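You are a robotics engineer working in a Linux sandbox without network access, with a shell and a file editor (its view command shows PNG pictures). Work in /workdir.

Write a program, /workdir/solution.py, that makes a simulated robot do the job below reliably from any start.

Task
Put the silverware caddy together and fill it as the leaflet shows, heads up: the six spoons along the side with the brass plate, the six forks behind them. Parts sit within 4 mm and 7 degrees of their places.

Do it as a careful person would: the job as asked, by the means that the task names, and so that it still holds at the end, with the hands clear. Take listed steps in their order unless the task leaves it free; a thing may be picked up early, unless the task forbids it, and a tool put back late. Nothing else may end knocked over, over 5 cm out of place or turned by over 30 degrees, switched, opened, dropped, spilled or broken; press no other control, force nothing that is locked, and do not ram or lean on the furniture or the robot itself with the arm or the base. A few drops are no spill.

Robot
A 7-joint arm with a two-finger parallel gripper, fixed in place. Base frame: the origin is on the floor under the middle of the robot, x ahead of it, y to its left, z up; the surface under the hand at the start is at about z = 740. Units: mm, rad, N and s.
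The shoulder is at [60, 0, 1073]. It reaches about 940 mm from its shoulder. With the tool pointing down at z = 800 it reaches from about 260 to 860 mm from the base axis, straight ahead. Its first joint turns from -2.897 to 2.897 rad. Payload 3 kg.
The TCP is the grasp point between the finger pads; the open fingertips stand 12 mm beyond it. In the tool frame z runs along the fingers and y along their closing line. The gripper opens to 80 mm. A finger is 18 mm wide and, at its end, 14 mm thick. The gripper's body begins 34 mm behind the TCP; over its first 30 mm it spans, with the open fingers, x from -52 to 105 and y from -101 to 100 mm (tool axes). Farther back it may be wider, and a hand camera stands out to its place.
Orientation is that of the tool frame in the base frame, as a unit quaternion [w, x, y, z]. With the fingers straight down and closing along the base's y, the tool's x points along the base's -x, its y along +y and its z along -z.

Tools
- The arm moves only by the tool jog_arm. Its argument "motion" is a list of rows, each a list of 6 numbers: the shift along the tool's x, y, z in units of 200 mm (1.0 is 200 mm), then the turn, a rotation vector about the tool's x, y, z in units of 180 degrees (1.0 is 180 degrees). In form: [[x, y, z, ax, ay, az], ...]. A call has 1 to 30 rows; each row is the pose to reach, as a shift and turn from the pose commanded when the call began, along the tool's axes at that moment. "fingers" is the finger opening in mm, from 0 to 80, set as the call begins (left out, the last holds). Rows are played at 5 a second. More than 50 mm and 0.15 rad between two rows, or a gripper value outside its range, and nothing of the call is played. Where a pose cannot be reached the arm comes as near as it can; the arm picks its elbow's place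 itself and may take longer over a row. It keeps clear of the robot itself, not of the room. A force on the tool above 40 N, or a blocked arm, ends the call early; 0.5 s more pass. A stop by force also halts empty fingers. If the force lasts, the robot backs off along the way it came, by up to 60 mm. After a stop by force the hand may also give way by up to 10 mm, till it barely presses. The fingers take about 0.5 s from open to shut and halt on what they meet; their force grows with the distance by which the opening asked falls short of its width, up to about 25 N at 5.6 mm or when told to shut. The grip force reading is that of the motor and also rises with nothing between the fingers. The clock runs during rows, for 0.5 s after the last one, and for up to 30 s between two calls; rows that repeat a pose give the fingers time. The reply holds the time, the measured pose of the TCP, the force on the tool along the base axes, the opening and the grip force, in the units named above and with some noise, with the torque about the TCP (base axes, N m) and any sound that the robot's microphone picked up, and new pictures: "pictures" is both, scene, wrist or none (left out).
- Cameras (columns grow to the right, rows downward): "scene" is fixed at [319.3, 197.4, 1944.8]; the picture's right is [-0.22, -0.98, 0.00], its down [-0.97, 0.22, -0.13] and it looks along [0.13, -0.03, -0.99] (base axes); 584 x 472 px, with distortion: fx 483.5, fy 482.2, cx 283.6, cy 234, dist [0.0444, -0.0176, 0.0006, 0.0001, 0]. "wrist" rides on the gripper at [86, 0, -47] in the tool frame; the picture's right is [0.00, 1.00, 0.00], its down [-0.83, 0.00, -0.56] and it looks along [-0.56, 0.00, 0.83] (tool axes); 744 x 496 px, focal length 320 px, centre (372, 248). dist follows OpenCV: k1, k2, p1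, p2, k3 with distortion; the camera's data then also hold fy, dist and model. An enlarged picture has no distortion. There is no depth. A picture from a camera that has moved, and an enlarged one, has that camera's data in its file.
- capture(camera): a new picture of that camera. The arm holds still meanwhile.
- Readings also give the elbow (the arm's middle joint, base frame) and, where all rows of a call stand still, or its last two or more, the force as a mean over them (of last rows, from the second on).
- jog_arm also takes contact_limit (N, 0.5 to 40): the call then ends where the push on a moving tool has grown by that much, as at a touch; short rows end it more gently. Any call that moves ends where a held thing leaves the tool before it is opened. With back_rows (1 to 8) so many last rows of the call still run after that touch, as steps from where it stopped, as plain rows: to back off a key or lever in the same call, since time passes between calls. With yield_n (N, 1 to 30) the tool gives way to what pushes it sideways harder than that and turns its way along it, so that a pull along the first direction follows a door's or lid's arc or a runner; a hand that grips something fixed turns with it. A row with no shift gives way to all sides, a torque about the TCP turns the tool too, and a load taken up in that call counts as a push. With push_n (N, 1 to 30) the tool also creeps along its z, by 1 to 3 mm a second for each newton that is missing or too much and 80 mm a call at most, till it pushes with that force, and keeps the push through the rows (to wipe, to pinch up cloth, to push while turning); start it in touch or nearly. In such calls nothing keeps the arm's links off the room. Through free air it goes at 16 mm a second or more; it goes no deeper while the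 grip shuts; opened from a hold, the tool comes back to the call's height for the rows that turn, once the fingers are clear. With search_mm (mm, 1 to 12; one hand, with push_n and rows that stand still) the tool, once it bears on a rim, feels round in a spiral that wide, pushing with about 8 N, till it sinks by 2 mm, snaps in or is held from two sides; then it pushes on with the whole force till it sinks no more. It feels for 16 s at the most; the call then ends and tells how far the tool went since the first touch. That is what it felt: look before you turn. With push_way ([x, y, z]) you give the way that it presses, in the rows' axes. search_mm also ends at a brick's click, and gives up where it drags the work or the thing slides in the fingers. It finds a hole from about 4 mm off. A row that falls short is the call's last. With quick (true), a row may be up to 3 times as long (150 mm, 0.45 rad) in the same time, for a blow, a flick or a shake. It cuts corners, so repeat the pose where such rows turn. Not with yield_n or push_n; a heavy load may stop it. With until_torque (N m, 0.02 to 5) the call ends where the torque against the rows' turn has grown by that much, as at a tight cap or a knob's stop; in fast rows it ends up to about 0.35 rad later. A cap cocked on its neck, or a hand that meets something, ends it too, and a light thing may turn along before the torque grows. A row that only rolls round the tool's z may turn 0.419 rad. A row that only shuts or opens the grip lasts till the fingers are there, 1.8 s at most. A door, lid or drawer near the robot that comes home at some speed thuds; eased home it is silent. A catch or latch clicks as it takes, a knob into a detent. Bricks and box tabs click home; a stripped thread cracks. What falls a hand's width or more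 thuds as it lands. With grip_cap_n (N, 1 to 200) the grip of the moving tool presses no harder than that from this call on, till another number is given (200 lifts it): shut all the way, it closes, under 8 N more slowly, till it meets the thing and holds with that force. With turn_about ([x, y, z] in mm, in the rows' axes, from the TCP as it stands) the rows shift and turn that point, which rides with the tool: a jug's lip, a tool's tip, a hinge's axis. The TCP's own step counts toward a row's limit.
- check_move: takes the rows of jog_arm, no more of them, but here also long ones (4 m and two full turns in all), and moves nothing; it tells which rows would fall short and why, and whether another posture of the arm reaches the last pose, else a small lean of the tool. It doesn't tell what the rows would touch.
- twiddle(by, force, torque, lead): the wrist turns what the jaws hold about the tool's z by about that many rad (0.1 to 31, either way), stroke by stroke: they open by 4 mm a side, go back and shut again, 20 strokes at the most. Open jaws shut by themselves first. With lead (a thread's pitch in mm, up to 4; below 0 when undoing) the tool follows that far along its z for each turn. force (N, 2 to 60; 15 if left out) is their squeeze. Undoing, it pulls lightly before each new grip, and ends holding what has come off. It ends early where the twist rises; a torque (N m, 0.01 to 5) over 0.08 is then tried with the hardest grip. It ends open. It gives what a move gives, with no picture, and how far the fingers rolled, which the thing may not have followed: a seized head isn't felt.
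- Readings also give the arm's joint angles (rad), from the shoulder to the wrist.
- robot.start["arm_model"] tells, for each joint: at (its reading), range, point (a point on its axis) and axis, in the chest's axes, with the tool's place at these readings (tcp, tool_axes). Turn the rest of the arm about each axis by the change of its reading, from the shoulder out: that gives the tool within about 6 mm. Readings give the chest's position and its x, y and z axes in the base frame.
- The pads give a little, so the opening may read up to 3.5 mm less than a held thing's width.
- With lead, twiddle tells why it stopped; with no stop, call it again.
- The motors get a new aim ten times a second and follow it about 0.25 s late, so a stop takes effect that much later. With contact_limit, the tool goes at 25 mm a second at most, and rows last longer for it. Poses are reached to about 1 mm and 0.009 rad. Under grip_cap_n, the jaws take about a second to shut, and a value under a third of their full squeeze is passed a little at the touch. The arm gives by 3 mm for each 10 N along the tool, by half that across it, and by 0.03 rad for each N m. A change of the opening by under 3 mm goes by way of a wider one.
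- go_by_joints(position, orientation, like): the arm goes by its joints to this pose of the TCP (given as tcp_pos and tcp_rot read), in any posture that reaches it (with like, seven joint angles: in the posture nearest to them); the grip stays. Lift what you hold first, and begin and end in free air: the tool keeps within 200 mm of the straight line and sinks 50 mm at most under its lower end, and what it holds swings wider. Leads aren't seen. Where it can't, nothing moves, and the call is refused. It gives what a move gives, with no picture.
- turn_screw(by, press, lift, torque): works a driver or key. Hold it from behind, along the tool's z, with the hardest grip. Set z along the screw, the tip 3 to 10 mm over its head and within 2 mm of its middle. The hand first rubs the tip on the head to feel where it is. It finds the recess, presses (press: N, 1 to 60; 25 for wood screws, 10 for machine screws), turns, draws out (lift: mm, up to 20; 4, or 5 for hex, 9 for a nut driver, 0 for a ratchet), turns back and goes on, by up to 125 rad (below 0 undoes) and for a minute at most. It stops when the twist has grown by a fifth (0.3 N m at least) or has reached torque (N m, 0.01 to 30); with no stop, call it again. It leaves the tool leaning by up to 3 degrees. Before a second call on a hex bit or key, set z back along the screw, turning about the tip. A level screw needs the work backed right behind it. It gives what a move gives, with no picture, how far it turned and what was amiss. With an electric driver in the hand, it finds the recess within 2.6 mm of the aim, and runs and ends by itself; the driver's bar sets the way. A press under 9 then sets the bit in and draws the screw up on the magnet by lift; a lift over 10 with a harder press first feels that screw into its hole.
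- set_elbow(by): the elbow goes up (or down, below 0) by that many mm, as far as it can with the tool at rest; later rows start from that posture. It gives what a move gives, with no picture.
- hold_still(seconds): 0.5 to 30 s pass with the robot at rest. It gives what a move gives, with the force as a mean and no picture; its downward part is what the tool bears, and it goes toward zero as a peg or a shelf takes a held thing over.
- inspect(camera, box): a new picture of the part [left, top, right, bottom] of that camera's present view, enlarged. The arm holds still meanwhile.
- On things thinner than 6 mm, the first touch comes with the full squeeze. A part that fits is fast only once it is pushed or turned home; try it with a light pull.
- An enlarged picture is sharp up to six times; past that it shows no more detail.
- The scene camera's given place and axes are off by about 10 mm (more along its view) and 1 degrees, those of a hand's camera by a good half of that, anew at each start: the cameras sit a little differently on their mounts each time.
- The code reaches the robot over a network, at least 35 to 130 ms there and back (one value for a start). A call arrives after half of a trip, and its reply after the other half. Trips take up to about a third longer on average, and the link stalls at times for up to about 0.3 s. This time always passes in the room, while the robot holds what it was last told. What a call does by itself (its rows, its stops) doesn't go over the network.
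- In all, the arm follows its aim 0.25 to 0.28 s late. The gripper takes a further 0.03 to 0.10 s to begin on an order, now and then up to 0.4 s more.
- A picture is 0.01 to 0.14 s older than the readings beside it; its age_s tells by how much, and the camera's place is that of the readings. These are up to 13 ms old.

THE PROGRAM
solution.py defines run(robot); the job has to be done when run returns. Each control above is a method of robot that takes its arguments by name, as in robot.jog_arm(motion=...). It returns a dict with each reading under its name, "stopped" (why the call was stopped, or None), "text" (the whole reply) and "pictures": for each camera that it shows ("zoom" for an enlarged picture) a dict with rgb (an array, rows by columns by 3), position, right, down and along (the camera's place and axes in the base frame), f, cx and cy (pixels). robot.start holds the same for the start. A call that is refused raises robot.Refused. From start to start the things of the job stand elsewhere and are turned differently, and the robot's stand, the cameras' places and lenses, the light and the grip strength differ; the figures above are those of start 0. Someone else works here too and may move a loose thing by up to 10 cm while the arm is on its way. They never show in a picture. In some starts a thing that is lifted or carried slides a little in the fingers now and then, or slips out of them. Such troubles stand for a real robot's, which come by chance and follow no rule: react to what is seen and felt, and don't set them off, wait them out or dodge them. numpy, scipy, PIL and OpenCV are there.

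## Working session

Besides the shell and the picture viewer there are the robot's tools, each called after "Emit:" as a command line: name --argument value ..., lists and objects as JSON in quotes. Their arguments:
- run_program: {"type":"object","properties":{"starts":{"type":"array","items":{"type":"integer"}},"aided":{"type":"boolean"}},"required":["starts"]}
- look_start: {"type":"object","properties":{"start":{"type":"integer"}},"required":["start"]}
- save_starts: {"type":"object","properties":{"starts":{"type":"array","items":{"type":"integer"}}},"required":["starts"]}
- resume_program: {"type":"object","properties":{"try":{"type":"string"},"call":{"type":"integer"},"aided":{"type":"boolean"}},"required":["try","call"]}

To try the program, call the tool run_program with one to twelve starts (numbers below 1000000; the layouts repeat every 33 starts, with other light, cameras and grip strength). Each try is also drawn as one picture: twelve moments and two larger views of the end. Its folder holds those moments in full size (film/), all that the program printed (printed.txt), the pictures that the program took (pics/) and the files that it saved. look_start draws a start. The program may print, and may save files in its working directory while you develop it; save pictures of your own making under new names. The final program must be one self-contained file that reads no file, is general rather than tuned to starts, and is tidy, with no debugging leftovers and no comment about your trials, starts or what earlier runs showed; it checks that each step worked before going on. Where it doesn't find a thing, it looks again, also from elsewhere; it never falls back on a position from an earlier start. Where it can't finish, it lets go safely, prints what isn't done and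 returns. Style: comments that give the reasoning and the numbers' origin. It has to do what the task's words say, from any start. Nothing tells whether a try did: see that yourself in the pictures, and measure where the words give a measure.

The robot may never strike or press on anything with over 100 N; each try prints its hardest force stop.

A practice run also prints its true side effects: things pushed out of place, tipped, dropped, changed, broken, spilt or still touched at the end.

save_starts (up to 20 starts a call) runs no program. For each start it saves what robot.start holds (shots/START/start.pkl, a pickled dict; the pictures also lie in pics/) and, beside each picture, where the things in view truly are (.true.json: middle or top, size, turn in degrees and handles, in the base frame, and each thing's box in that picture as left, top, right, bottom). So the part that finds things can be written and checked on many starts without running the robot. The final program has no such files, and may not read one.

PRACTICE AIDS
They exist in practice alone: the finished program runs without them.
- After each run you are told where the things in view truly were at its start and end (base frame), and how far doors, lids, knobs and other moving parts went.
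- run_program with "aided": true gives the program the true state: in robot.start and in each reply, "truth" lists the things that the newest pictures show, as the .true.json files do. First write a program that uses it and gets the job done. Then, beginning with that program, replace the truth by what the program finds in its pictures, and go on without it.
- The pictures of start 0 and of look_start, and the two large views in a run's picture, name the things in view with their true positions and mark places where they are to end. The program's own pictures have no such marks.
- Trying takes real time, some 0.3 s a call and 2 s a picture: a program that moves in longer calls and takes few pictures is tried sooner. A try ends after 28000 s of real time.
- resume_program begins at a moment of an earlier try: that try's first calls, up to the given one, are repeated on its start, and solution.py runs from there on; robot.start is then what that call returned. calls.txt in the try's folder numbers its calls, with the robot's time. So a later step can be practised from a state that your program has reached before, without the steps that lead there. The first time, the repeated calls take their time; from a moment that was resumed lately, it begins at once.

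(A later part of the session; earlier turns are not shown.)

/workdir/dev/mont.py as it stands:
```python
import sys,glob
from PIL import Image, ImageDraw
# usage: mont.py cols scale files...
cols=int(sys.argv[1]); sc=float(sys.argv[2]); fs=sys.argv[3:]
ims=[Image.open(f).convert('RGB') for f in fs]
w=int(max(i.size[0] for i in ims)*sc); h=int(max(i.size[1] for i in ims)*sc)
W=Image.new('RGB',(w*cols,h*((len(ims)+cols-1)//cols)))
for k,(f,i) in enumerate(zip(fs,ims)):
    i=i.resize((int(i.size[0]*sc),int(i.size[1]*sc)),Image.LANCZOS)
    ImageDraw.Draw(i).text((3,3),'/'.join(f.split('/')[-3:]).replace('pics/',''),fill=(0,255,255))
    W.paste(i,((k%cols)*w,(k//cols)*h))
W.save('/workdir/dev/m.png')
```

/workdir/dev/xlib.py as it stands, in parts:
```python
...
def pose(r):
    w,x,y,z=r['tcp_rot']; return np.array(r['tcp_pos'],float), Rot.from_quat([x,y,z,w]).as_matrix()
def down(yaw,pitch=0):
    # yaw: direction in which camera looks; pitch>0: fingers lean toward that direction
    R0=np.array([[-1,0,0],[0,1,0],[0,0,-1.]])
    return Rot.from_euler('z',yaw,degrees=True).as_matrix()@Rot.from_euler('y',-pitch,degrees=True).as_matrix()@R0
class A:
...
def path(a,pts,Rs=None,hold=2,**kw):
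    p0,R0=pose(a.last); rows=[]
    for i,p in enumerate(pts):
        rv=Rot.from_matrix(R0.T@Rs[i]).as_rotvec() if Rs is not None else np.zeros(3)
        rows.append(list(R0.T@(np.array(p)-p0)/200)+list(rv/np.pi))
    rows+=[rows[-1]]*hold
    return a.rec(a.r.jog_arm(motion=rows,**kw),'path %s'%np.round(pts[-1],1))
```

View /workdir/dev/m1.png

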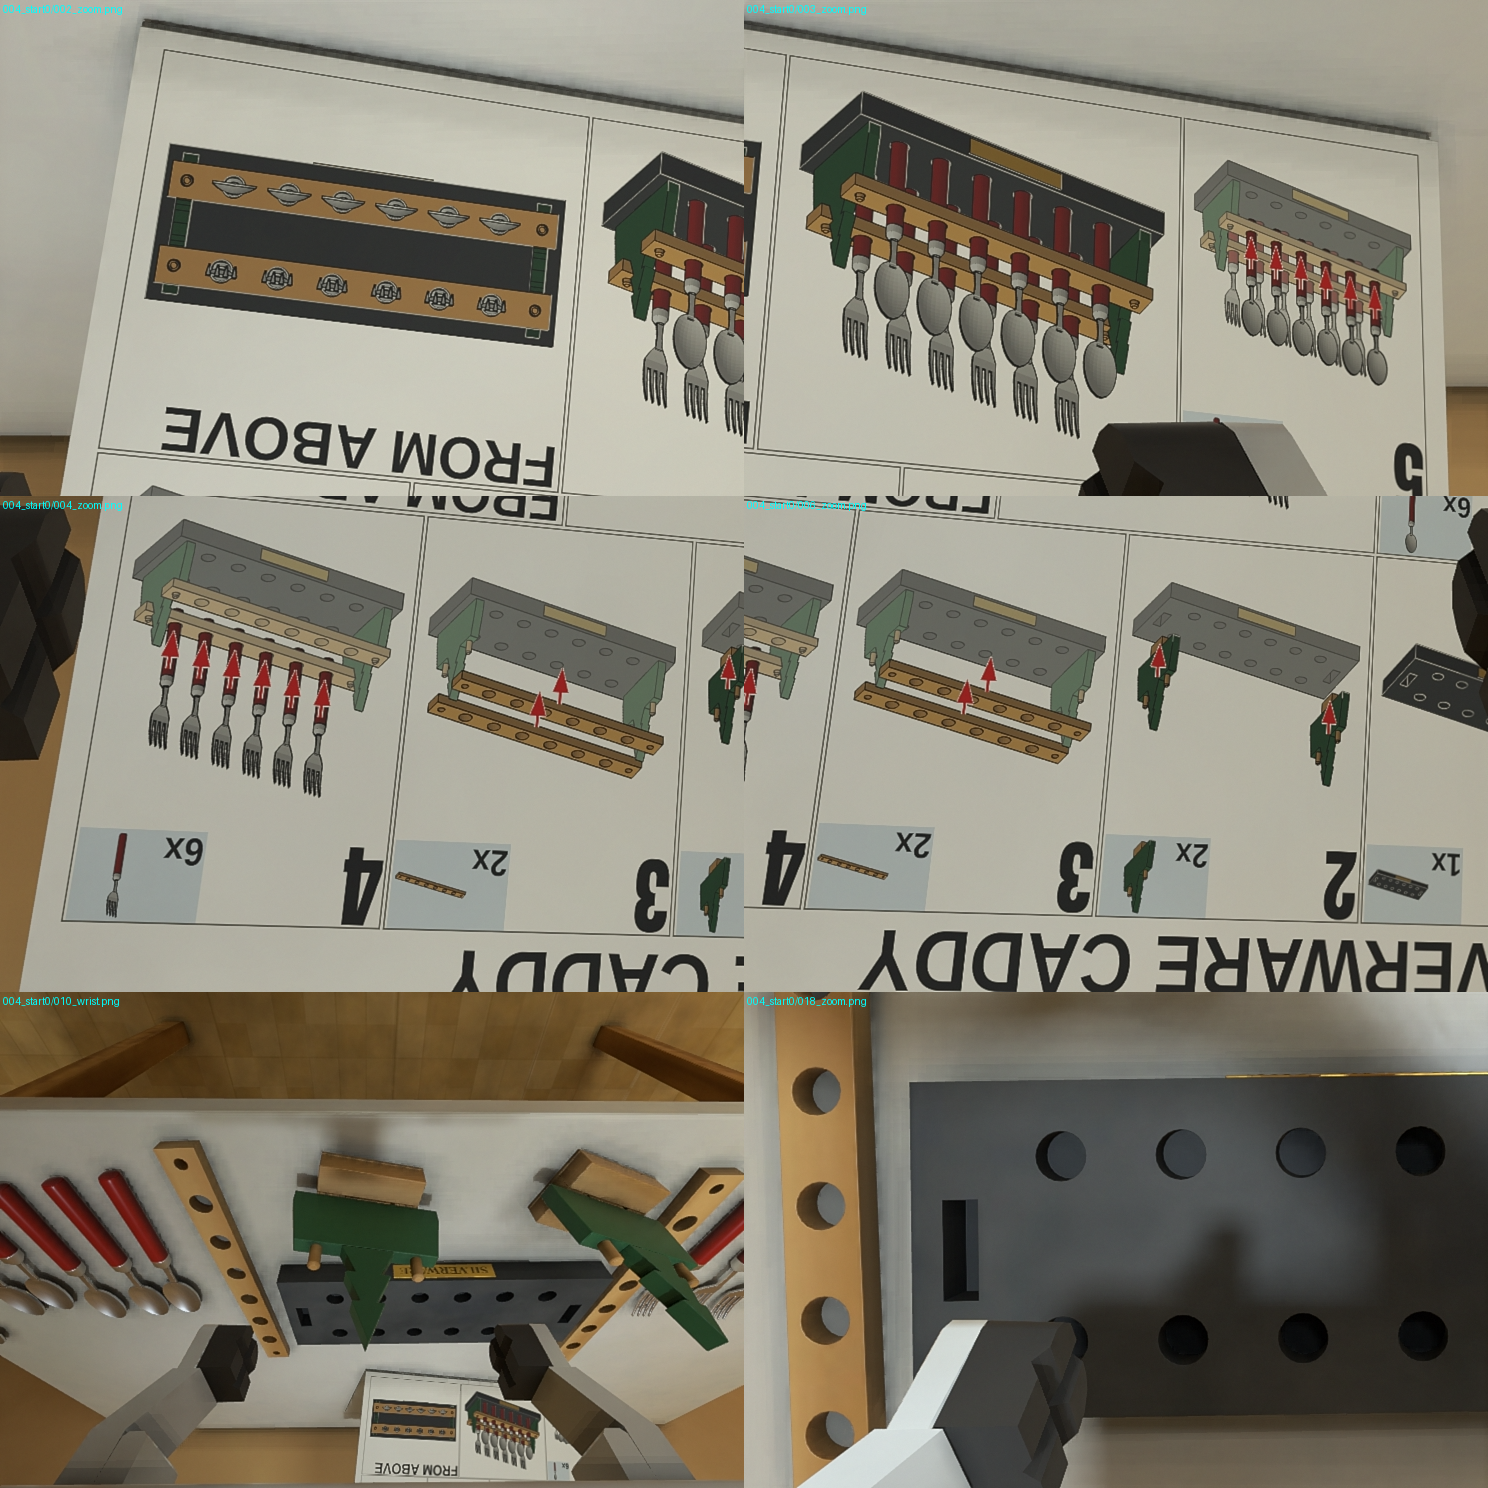

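```bash
cd /workdir; cat > dev/x4.py <<'EOF'
def run(robot):
    a=A(robot); a.v=False
    cp,cR=pose(robot.start); out=open('out.txt','w')
    def mv(p,R,step=40,hold=1,tag='',**kw):
        nonlocal cp,cR
        d=cR.T@(np.array(p)-cp); rv=Rot.from_matrix(cR.T@R).as_rotvec()
        n=int(max(np.linalg.norm(d)/step,np.linalg.norm(rv)/0.12))+1
        rows=[list(d*k/n/200)+list(rv*k/n/np.pi) for k in range(1,n+1)]; rows+=[rows[-1]]*hold
        r=robot.jog_arm(motion=rows,**kw); cp,cR=np.array(p,float),R
        mp,mR=pose(r); tip=mp+mR[:,2]*150-(cp+cR[:,2]*150)
        print(tag,r['time'],'err',mp-cp,'rot mrad',(Rot.from_matrix(mR@cR.T).as_rotvec()*1000).round(0),'tip',tip,'F',r.get('mean force',r['contact_force']),r['stopped'] or '',file=out)
        return r
    for P,yaw in (([600,-200,950],0),([450,450,950],120)):
        P=np.array(P,float); R=down(yaw)
        mv(P,R,tag='long')
        for i in range(3): mv(P,R,tag='still')
        for i in range(1,5): mv(P+[0.5*i,0,0],R,tag='x+.5')
        for i in range(3,-1,-1): mv(P+[0.5*i,0,0],R,tag='x-.5')
        for i in range(1,4): mv(P+[0,0.5*i,0],R,tag='y+.5')
        for i in range(1,5): mv(P+[0,1.5,-10*i],R,step=4,hold=0,tag='down10')
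        mv(P,R,tag='up')
        for i in range(1,3): mv(P+[0,0,-20*i],R,hold=0,tag='down20 guarded',contact_limit=3)
    mv([560,-380,800],down(0),tag='long')
    mv([700,-200,800],down(0),tag='long')
    mv([700,-200,765],down(0),tag='long',fingers=0)
    r=mv([700,-200,740],down(0),step=2,tag='touch',contact_limit=3); print(r['text'],file=out)
    cp,cR=pose(r)
    mv(cp,cR,tag='still'); mv(cp+[0,0,5],cR,tag='up5')
    r=mv([700,-200,740],down(0),step=1,tag='touch',contact_limit=1.5); print(r['text'],file=out)
    cp,cR=pose(r)
    mv(cp+[0,0,25],cR,tag='up25')
    r=robot.check_move(motion=[[-2,0,0,0,0,0]]); print(r,file=out)
    r=robot.check_move(motion=[[0.2,0,0,0,0,0]]); print(r,file=out)
    print(robot.start['arm_model'],file=out)
    print({k:v for k,v in robot.start['pictures']['wrist'].items() if k!='rgb'},file=out)
    import os; print(os.getcwd(),os.path.exists('/workdir/dev/xlib.py'),file=out)
EOF
cat dev/xlib.py dev/x4.py > solution.py
```

```text
(no output)
```

Emit:
run_program --starts '[0]' --aided true

```text
start 0: the program ran to its end; ended at 67 s after 54 calls; force stops 0; side effects: none; picture: runs/008_start0/film.png
truly, at the start (base frame, mm): slate caddy base middle [610.0, 129.0, 753.0], turned -89.0 degrees; pine tree end middle [462.0, 239.0, 813.0], turned -109.0 degrees; pine tree end middle [461.0, 51.0, 813.0], turned -100.0 degrees; caddy rail middle [597.0, 332.0, 746.0], turned 0.0 degrees; caddy rail middle [576.0, -80.0, 746.0], turned 2.0 degrees; bistro fork middle [540.0, 383.0, 747.0], turned -91.0 degrees; bistro fork middle [541.0, 435.0, 747.0], turned -89.0 degrees; bistro fork middle [547.0, 478.0, 747.0], turned -90.0 degrees; bistro fork middle [535.0, 520.0, 747.0], turned -92.0 degrees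; bistro fork middle [526.0, 569.0, 747.0], turned -89.0 degrees; bistro fork middle [662.0, 651.0, 747.0], turned -84.0 degrees; bistro spoon middle [532.0, -151.0, 747.0], turned -92.0 degrees; bistro spoon middle [538.0, -193.0, 747.0], turned -89.0 degrees; bistro spoon middle [544.0, -242.0, 747.0], turned -90.0 degrees; bistro spoon middle [526.0, -291.0, 747.0], turned -90.0 degrees; bistro spoon middle [538.0, -334.0, 747.0], turned -89.0 degrees
truly, at the end (base frame, mm): slate caddy base middle [610.0, 129.0, 753.0], turned -89.0 degrees; pine tree end middle [462.0, 239.0, 813.0], turned -109.0 degrees; pine tree end middle [452.0, -23.0, 813.0], turned -140.0 degrees; caddy rail middle [597.0, 332.0, 746.0], turned 0.0 degrees; caddy rail middle [576.0, -81.0, 746.0], turned 3.0 degrees; bistro fork middle [540.0, 383.0, 747.0], turned -91.0 degrees; bistro fork middle [541.0, 435.0, 747.0], turned -89.0 degrees; bistro fork middle [547.0, 478.0, 747.0], turned -90.0 degrees; bistro fork middle [535.0, 520.0, 747.0], turned -92.0 degrees; bistro fork middle [526.0, 569.0, 747.0], turned -89.0 degrees; bistro fork middle [662.0, 651.0, 747.0], turned -84.0 degrees; bistro spoon middle [532.0, -151.0, 747.0], turned -92.0 degrees; bistro spoon middle [538.0, -193.0, 747.0], turned -89.0 degrees; bistro spoon middle [544.0, -242.0, 747.0], turned -90.0 degrees; bistro spoon middle [526.0, -291.0, 747.0], turned -90.0 degrees; bistro spoon middle [605.0, -430.0, 747.0], turned -89.0 degrees
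```

```bash
cd /workdir; cut -c1-900 runs/008_start0/out.txt
```

```text
long 2.2 err [-1.9 -0.2 -1.9] rot mrad [ 0.  2. -2.] tip [-2.2 -0.2 -1.9] F [-0.7, 1.0, -0.5] 
still 3.2 err [-1.9  0.  -1.6] rot mrad [ 0.  0. -2.] tip [-1.9  0.  -1.6] F [0.24, -0.15, -0.5] 
still 4.2 err [-1.9  0.  -1.7] rot mrad [ 0.  0. -2.] tip [-1.9  0.  -1.7] F [0.15, 0.09, 0.13] 
still 5.1 err [-1.9  0.  -1.7] rot mrad [ 0.  0. -2.] tip [-1.9  0.  -1.7] F [-0.12, -0.25, -0.21] 
x+.5 6.1 err [-1.2  0.5 -0.7] rot mrad [ 0.  0. -2.] tip [-1.2  0.5 -0.7] F [0.4, 0.2, -0.1] 
x+.5 7.1 err [-0.6  0.7 -0.8] rot mrad [ 0.  0. -2.] tip [-0.6  0.7 -0.8] F [-0.2, -0.7, -0.6] 
x+.5 8.1 err [-0.5  0.4 -0.6] rot mrad [ 0.  0. -2.] tip [-0.5  0.4 -0.6] F [-0.6, -0.2, 0.4] 
x+.5 9.1 err [-0.1  0.1 -0.7] rot mrad [ 0.  0. -2.] tip [-0.1  0.1 -0.7] F [0.7, -0.3, 0.1] 
x-.5 10.0 err [ 0.4  0.1 -0.6] rot mrad [ 0.  0. -2.] tip [ 0.4  0.1 -0.6] F [1.1, -0.5, 0.5] 
x-.5 11.0 err [-0.1  0.4 -0.5] rot mrad [ 0.  0. -2.] tip [-0.1  0.4 -0.5] F [-0.5, -0.6, 0.5] 
x-.5 12.0 err [ 0.4  0.4 -0.6] rot mrad [ 0.  0. -2.] tip [ 0.4  0.4 -0.6] F [0.6, 0.0, -0.5] 
x-.5 13.0 err [0.  0.5 0.7] rot mrad [ 0.  0. -2.] tip [0.  0.5 0.7] F [-0.2, 0.0, 0.2] 
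y+.5 13.9 err [0.  0.  0.6] rot mrad [ 0.  0. -2.] tip [0.  0.  0.6] F [-0.4, 0.1, 0.4] 
y+.5 14.9 err [ 0.2  0.6 -0.2] rot mrad [ 0.  0. -2.] tip [ 0.2  0.6 -0.2] F [-1.0, 0.0, 0.1] 
y+.5 15.9 err [ 0.2  0.  -0.1] rot mrad [ 0.  0. -2.] tip [ 0.2  0.  -0.1] F [-0.2, -0.4, -0.5] 
down10 17.1 err [ 0.4 -0.1 -0.4] rot mrad [ 0.  0. -2.] tip [ 0.4 -0.1 -0.4] F [-0.1, 0.1, -0.1] 
down10 18.2 err [ 0.7  0.1 -0.4] rot mrad [ 0.  0. -2.] tip [ 0.7  0.1 -0.4] F [-0.7, -0.2, 0.2] 
down10 19.4 err [-0.3 -0.3  0.1] rot mrad [ 0.  0. -2.] tip [-0.3 -0.3  0.1] F [-0.7, 0.3, 0.1] 
down10 20.6 err [-0.3 -0.2  0.7] rot mrad [ 0.  0. -2.] tip [-0.3 -0.2  0.7] F [0.4, 0.8, 0.6] 
up 21.8 err [ 0.3  0.2 -0.1] rot mrad [ 0.  0. -2.] tip [ 0.3  0.2 -0.1] F [-0.5, -0.2, -1.2] 
down20 guarded 23.1 err [-0.4  0.2 -0.2] rot mrad [ 0.  0. -2.] tip [-0.4  0.2 -0.2] F [-0.1, 0.5, -0.2] 
down20 guarded 24.5 err [-0.3  0.3 -0.3] rot mrad [ 0.  0. -2.] tip [-0.3  0.3 -0.3] F [0.2, 0.3, 0.5] 
long 28.9 err [-2.7  1.  -0.5] rot mrad [ 2. -1.  3.] tip [-2.55  1.26 -0.5 ] F [-0.2, 0.1, 0.1] 
still 29.9 err [-2.4  0.6 -0.3] rot mrad [ 2. -1. -0.] tip [-2.25  0.86 -0.3 ] F [-0.07, -0.06, 0.38] 
still 30.9 err [-2.4  0.6 -0.4] rot mrad [ 2. -1. -0.] tip [-2.25  0.86 -0.4 ] F [-0.08, -0.07, -0.19] 
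still 31.9 err [-2.4  0.6 -0.4] rot mrad [ 2. -1. -0.] tip [-2.25  0.86 -0.4 ] F [-0.21, 0.27, -0.04] 
x+.5 32.8 err [-1.4  0.4 -0.3] rot mrad [ 2. -1. -0.] tip [-1.25  0.66 -0.3 ] F [-0.3, 1.7, -1.0] 
x+.5 33.8 err [-1.   0.4 -0.3] rot mrad [ 2. -1. -0.] tip [-0.85  0.66 -0.3 ] F [-0.5, -0.2, 0.0] 
x+.5 34.9 err [-1.6  0.4 -0.3] rot mrad [ 2. -1. -0.] tip [-1.45  0.66 -0.3 ] F [0.2, 0.1, -1.0] 
x+.5 35.9 err [-1.  0.  0.] rot mrad [ 2. -1. -0.] tip [-0.85  0.26  0.  ] F [0.0, 0.1, 1.1] 
x-.5 36.9 err [-0.6  0.   0. ] rot mrad [ 2. -1. -0.] tip [-0.45  0.26  0.  ] F [-0.1, 0.6, -0.5] 
x-.5 37.9 err [-1.1  0.3 -0.4] rot mrad [ 2. -1. -0.] tip [-0.95  0.56 -0.4 ] F [0.3, 0.7, 0.3] 
x-.5 38.8 err [-0.5  0.3 -0.4] rot mrad [ 2. -1. -0.] tip [-0.35  0.56 -0.4 ] F [-0.3, 0.9, -0.1] 
x-.5 39.8 err [-0.9  0.3 -0.4] rot mrad [ 2. -1. -0.] tip [-0.75  0.56 -0.4 ] F [-0.7, -0.1, -1.3] 
y+.5 40.8 err [-0.9 -0.2 -0.4] rot mrad [ 2. -1. -0.] tip [-0.75  0.06 -0.4 ] F [-0.4, 0.4, -0.6] 
y+.5 41.8 err [-0.7  0.3 -0.4] rot mrad [ 2. -1. -0.] tip [-0.55  0.56 -0.4 ] F [0.5, -0.7, -0.1] 
y+.5 42.7 err [-0.7 -0.3 -0.4] rot mrad [ 2. -1. -0.] tip [-0.55 -0.04 -0.4 ] F [1.1, 0.3, 0.4] 
down10 43.9 err [-1.6  0.8 -0.9] rot mrad [ 2. -1. -0.] tip [-1.45  1.06 -0.9 ] F [-0.1, 0.7, 0.3] 
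down10 45.1 err [-1.7  0.1 -0.8] rot mrad [ 2. -1. -0.] tip [-1.55  0.36 -0.8 ] F [-0.4, 0.2, -0.3] 
down10 46.3 err [-1.3 -0.1 -0.9] rot mrad [ 3. -2. -0.] tip [-1.    0.42 -0.9 ] F [-0.1, 0.6, 0.0] 
down10 47.4 err [-1.3 -0.9 -0.3] rot mrad [ 2. -1. -0.] tip [-1.15 -0.64 -0.3 ] F [-1.1, 0.1, -0.2] 
up 48.6 err [-0.2 -1.4  0.4] rot mrad [ 3. -2. -0.] tip [ 0.1  -0.88  0.4 ] F [0.5, 0.0, 0.4] 
down20 guarded 50.0 err [-0.5 -0.3  0. ] rot mrad [ 2. -1. -0.] tip [-0.35 -0.04  0.  ] F [1.2, -0.7, 0.0] 
down20 guarded 51.4 err [-0.3  0.1 -1. ] rot mrad [ 2. -1.  3.] tip [-0.15  0.36 -1.  ] F [0.8, -0.4, 0.1] 
long 56.5 err [ 2.3 -0.3 -2.4] rot mrad [ 0. -2.  6.] tip [ 2.6 -0.3 -2.4] F [0.7, 0.5, -0.4] 
long 58.5 err [-0.4 -0.4 -2.3] rot mrad [ 0. -2.  0.] tip [-0.1 -0.4 -2.3] F [0.2, -0.4, 0.4] 
long 59.5 err [ 1.3 -1.7 -1.6] rot mrad [0. 0. 0.] tip [ 1.3 -1.7 -1.6] F [0.2, -1.1, 0.1] 
touch 61.8 err [-0.5  0.5 12.2] rot mrad [0. 0. 0.] tip [-0.5  0.5 12.2] F [-1.2, 0.5, 0.4] stopped in row 8: the force on the tool changed by as much as was asked; the commanded pose now lies on the row's line, as far along as the tool got
time: 61.8
tcp_pos: [699.5, -199.5, 752.2]
tcp_rot: [0.0, 0.0, 1.0, 0.0]
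contact_force: [-1.2, 0.5, 0.4]
torque: [-0.06, 0.0, -0.02]
width: 0.0
grip_force: 16.0
joint angles: [-0.147, 0.85, -0.168, 1.672, 0.213, 0.637, -0.431]
elbow: [344.5, -57.1, 1220.7]
joints allow a turn about the tool's z of: [2.793, -3.84]
chest position: [-0.1, 0.1, 1073.2]
chest axes: [[1.0, 0.0, 0.0], [0.0, 1.0, 0.0], [0.0, 0.0, 1.0]]
stopped in row 8: the force on the tool changed by as much as was asked; the commanded pose now lies on the row's line, as far along as the tool got
still 62.7 err [ 0.1 -0.1  0. ] rot mrad [0. 0. 0.] tip [ 0.1 -0.1  0. ] F [-0.17, -0.02, 0.19] 
up5 63.7 err [ 0.9 -0.2 -0.3] rot mrad [0. 0. 0.] tip [ 0.9 -0.2 -0.3] F [0.6, -0.2, 0.3] 
touch 65.8 err [ 0.1 -0.1 12.3] rot mrad [0. 0. 0.] tip [ 0.1 -0.1 12.3] F [-0.9, -0.5, 0.3] stopped in row 7: the force on the tool changed by as much as was asked; the commanded pose now lies on the row's line, as far along as the tool got
time: 65.8
tcp_pos: [700.1, -200.1, 752.3]
tcp_rot: [0.0, 0.0, 1.0, 0.0]
contact_force: [-0.9, -0.5, 0.3]
torque: [0.02, -0.01, 0.0]
width: 0.0
grip_force: 16.0
joint angles: [-0.148, 0.852, -0.168, 1.669, 0.213, 0.639, -0.431]
elbow: [348.0, -57.5, 1219.8]
joints allow a turn about the tool's z of: [2.793, -3.84]
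chest position: [-0.1, 0.1, 1073.2]
chest axes: [[1.0, 0.0, 0.0], [0.0, 1.0, 0.0], [0.0, 0.0, 1.0]]
stopped in row 7: the force on the tool changed by as much as was asked; the commanded pose now lies on the row's line, as far along as the tool got
up25 66.8 err [1.1 0.6 0.5] rot mrad [0. 0. 0.] tip [1.1 0.6 0.5] F [0.2, 0.4, -0.2] 
{'stopped': None, 'text': 'would fall short: row 1 (row 1: the arm is stretched; short by 263.0 mm and 0.0 rad; no clear posture reaches the last pose from here)', 'would fall short': 'row 1 (row 1: the arm is stretched; short by 263.0 mm and 0.0 rad; no clear posture reaches the last pose from here)', 'truth': [{'name': 'slate caddy base', 'centre': [610.0, 129.0, 753.0], 'size': [330.0, 124.0, 26.0], 'yaw': -89.0, 'tilt': 0, 'foot_top_z': [740.0, 766.0]}, {'name': 'pine tree end', 'centre': [462.0, 239.0, 813.0], 'size': [112.0, 12.0, 136.0], 'yaw': -109.0, 'tilt': 0, 'foot_top_z': [745.0, 881.0]}, {'name': 'pine tree end', 'centre': [452.0, -23.0, 813.0], 'size': [112.0, 12.0, 136.0], 'yaw': -140.0, 'tilt': 0, 'foot_top_z': [745.0, 881.0]}, {'name': 'caddy rail', 'centre': [597.0, 332.0, 746.0], 'size': [320.0, 30.0, 12.0], 'yaw': 0.0, 'tilt': 0, 'foot_top_z': [740.0, 752.0]}, {'name'
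{'stopped': None, 'text': 'every row is in reach', 'every row is in reach': '', 'truth': [{'name': 'slate caddy base', 'centre': [610.0, 129.0, 753.0], 'size': [330.0, 124.0, 26.0], 'yaw': -89.0, 'tilt': 0, 'foot_top_z': [740.0, 766.0]}, {'name': 'pine tree end', 'centre': [462.0, 239.0, 813.0], 'size': [112.0, 12.0, 136.0], 'yaw': -109.0, 'tilt': 0, 'foot_top_z': [745.0, 881.0]}, {'name': 'pine tree end', 'centre': [452.0, -23.0, 813.0], 'size': [112.0, 12.0, 136.0], 'yaw': -140.0, 'tilt': 0, 'foot_top_z': [745.0, 881.0]}, {'name': 'caddy rail', 'centre': [597.0, 332.0, 746.0], 'size': [320.0, 30.0, 12.0], 'yaw': 0.0, 'tilt': 0, 'foot_top_z': [740.0, 752.0]}, {'name': 'caddy rail', 'centre': [576.0, -81.0, 746.0], 'size': [320.0, 30.0, 12.0], 'yaw': 3.0, 'tilt': 0, 'foot_top_z': [740.0, 752.0]}, {'name': 'bistro fork', 'centre': [540.0, 383.0, 747.0], 'size': [24.0, 15.0, 190.0], 'yaw':
{'at': [-0.07924, -0.60336, -0.02042, 2.70962, -0.01326, 1.0355, -0.08866], 'range': [[-2.86234, 2.86234], [-1.72788, 1.72788], [-2.86234, 2.86234], [0.10472, 3.03687], [-2.86234, 2.86234], [-0.57596, 3.12414], [-3.64774, 2.07694]], 'point': [[60.0, 0.0, 0.0], [60.0, 0.0, 0.0], [-118.8, 14.2, 260.2], [-51.2, 7.2, 307.0], [319.6, -27.1, 182.0], [319.6, -27.1, 182.0], [407.2, -35.0, 75.0]], 'axis': [[0.0, 0.0, 1.0], [0.0792, 0.9969, 0.0], [-0.5657, 0.045, 0.8234], [0.0959, 0.9953, 0.0116], [0.8566, -0.0766, -0.5102], [0.0892, 0.996, 0.0001], [-0.0001, 0.0001, -1.0]], 'slides': [False, False, False, False, False, False, False], 'tcp': [407.2, -34.9, -25.0], 'tool_axes': [[-1.0, 0.0006, 0.0001], [0.0006, 1.0, 0.0001], [-0.0001, 0.0001, -1.0]]}
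{'position': array([ 321.3,  -35.6, 1096.5]), 'right': array([0., 1., 0.]), 'down': array([ 0.83, -0.  ,  0.56]), 'along': array([ 0.56,  0.  , -0.83]), 'f': 320.4, 'cx': 372.0, 'cy': 248.0, 'age_s': 0.125}
/workdir/runs/008_start0 True
```

View /workdir/runs/008_start0/film.png

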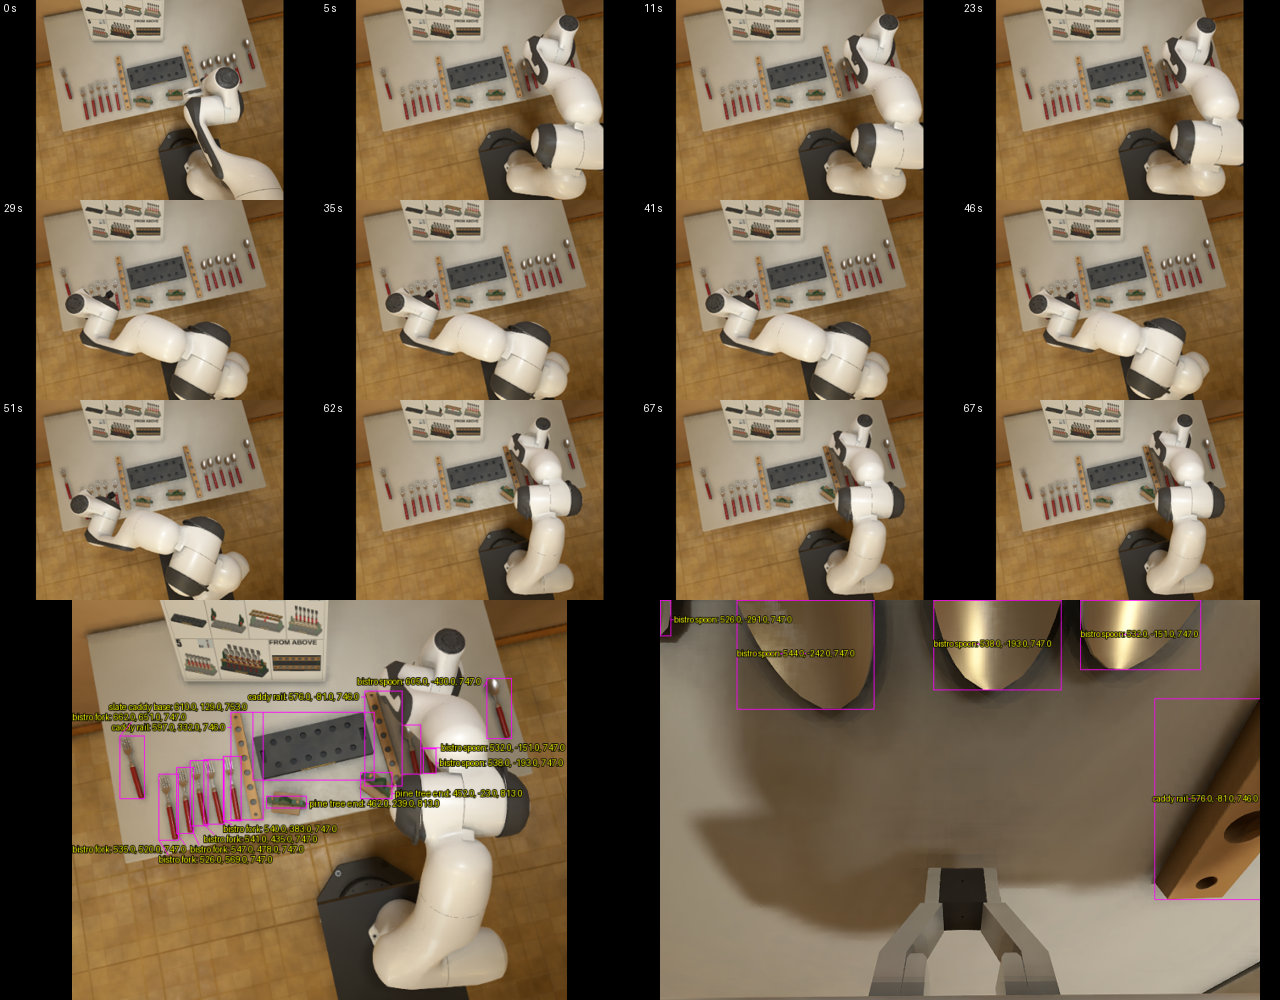

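```bash
cd /workdir; cat runs/004_start0/pics/017_wrist.json; echo; cat runs/004_start0/pics/018_zoom.json; echo; python3 dev/mont.py 3 0.8 runs/007_start{0,6,7,9,11,41}/pics/*zoom.png runs/006_start0/pics/0{09,12,42}_wrist.png; cp dev/m.png dev/m1.png
```

```text
{"position": [557.0, 130.4, 1048.1], "right": [-0.0016, 1.0, -0.0039], "down": [1.0, 0.0016, 0.0005], "along": [0.0005, -0.0039, -1.0], "f": 320.4, "cx": 372.0, "cy": 248.0, "age_s": 0.12}
{"position": [557.0, 130.3, 1048.1], "right": [-0.0016, 1.0, -0.0038], "down": [1.0, 0.0016, 0.0003], "along": [0.0003, -0.0038, -1.0], "f": 794.6, "cx": 625.0, "cy": 119.0, "age_s": 0.11}
```

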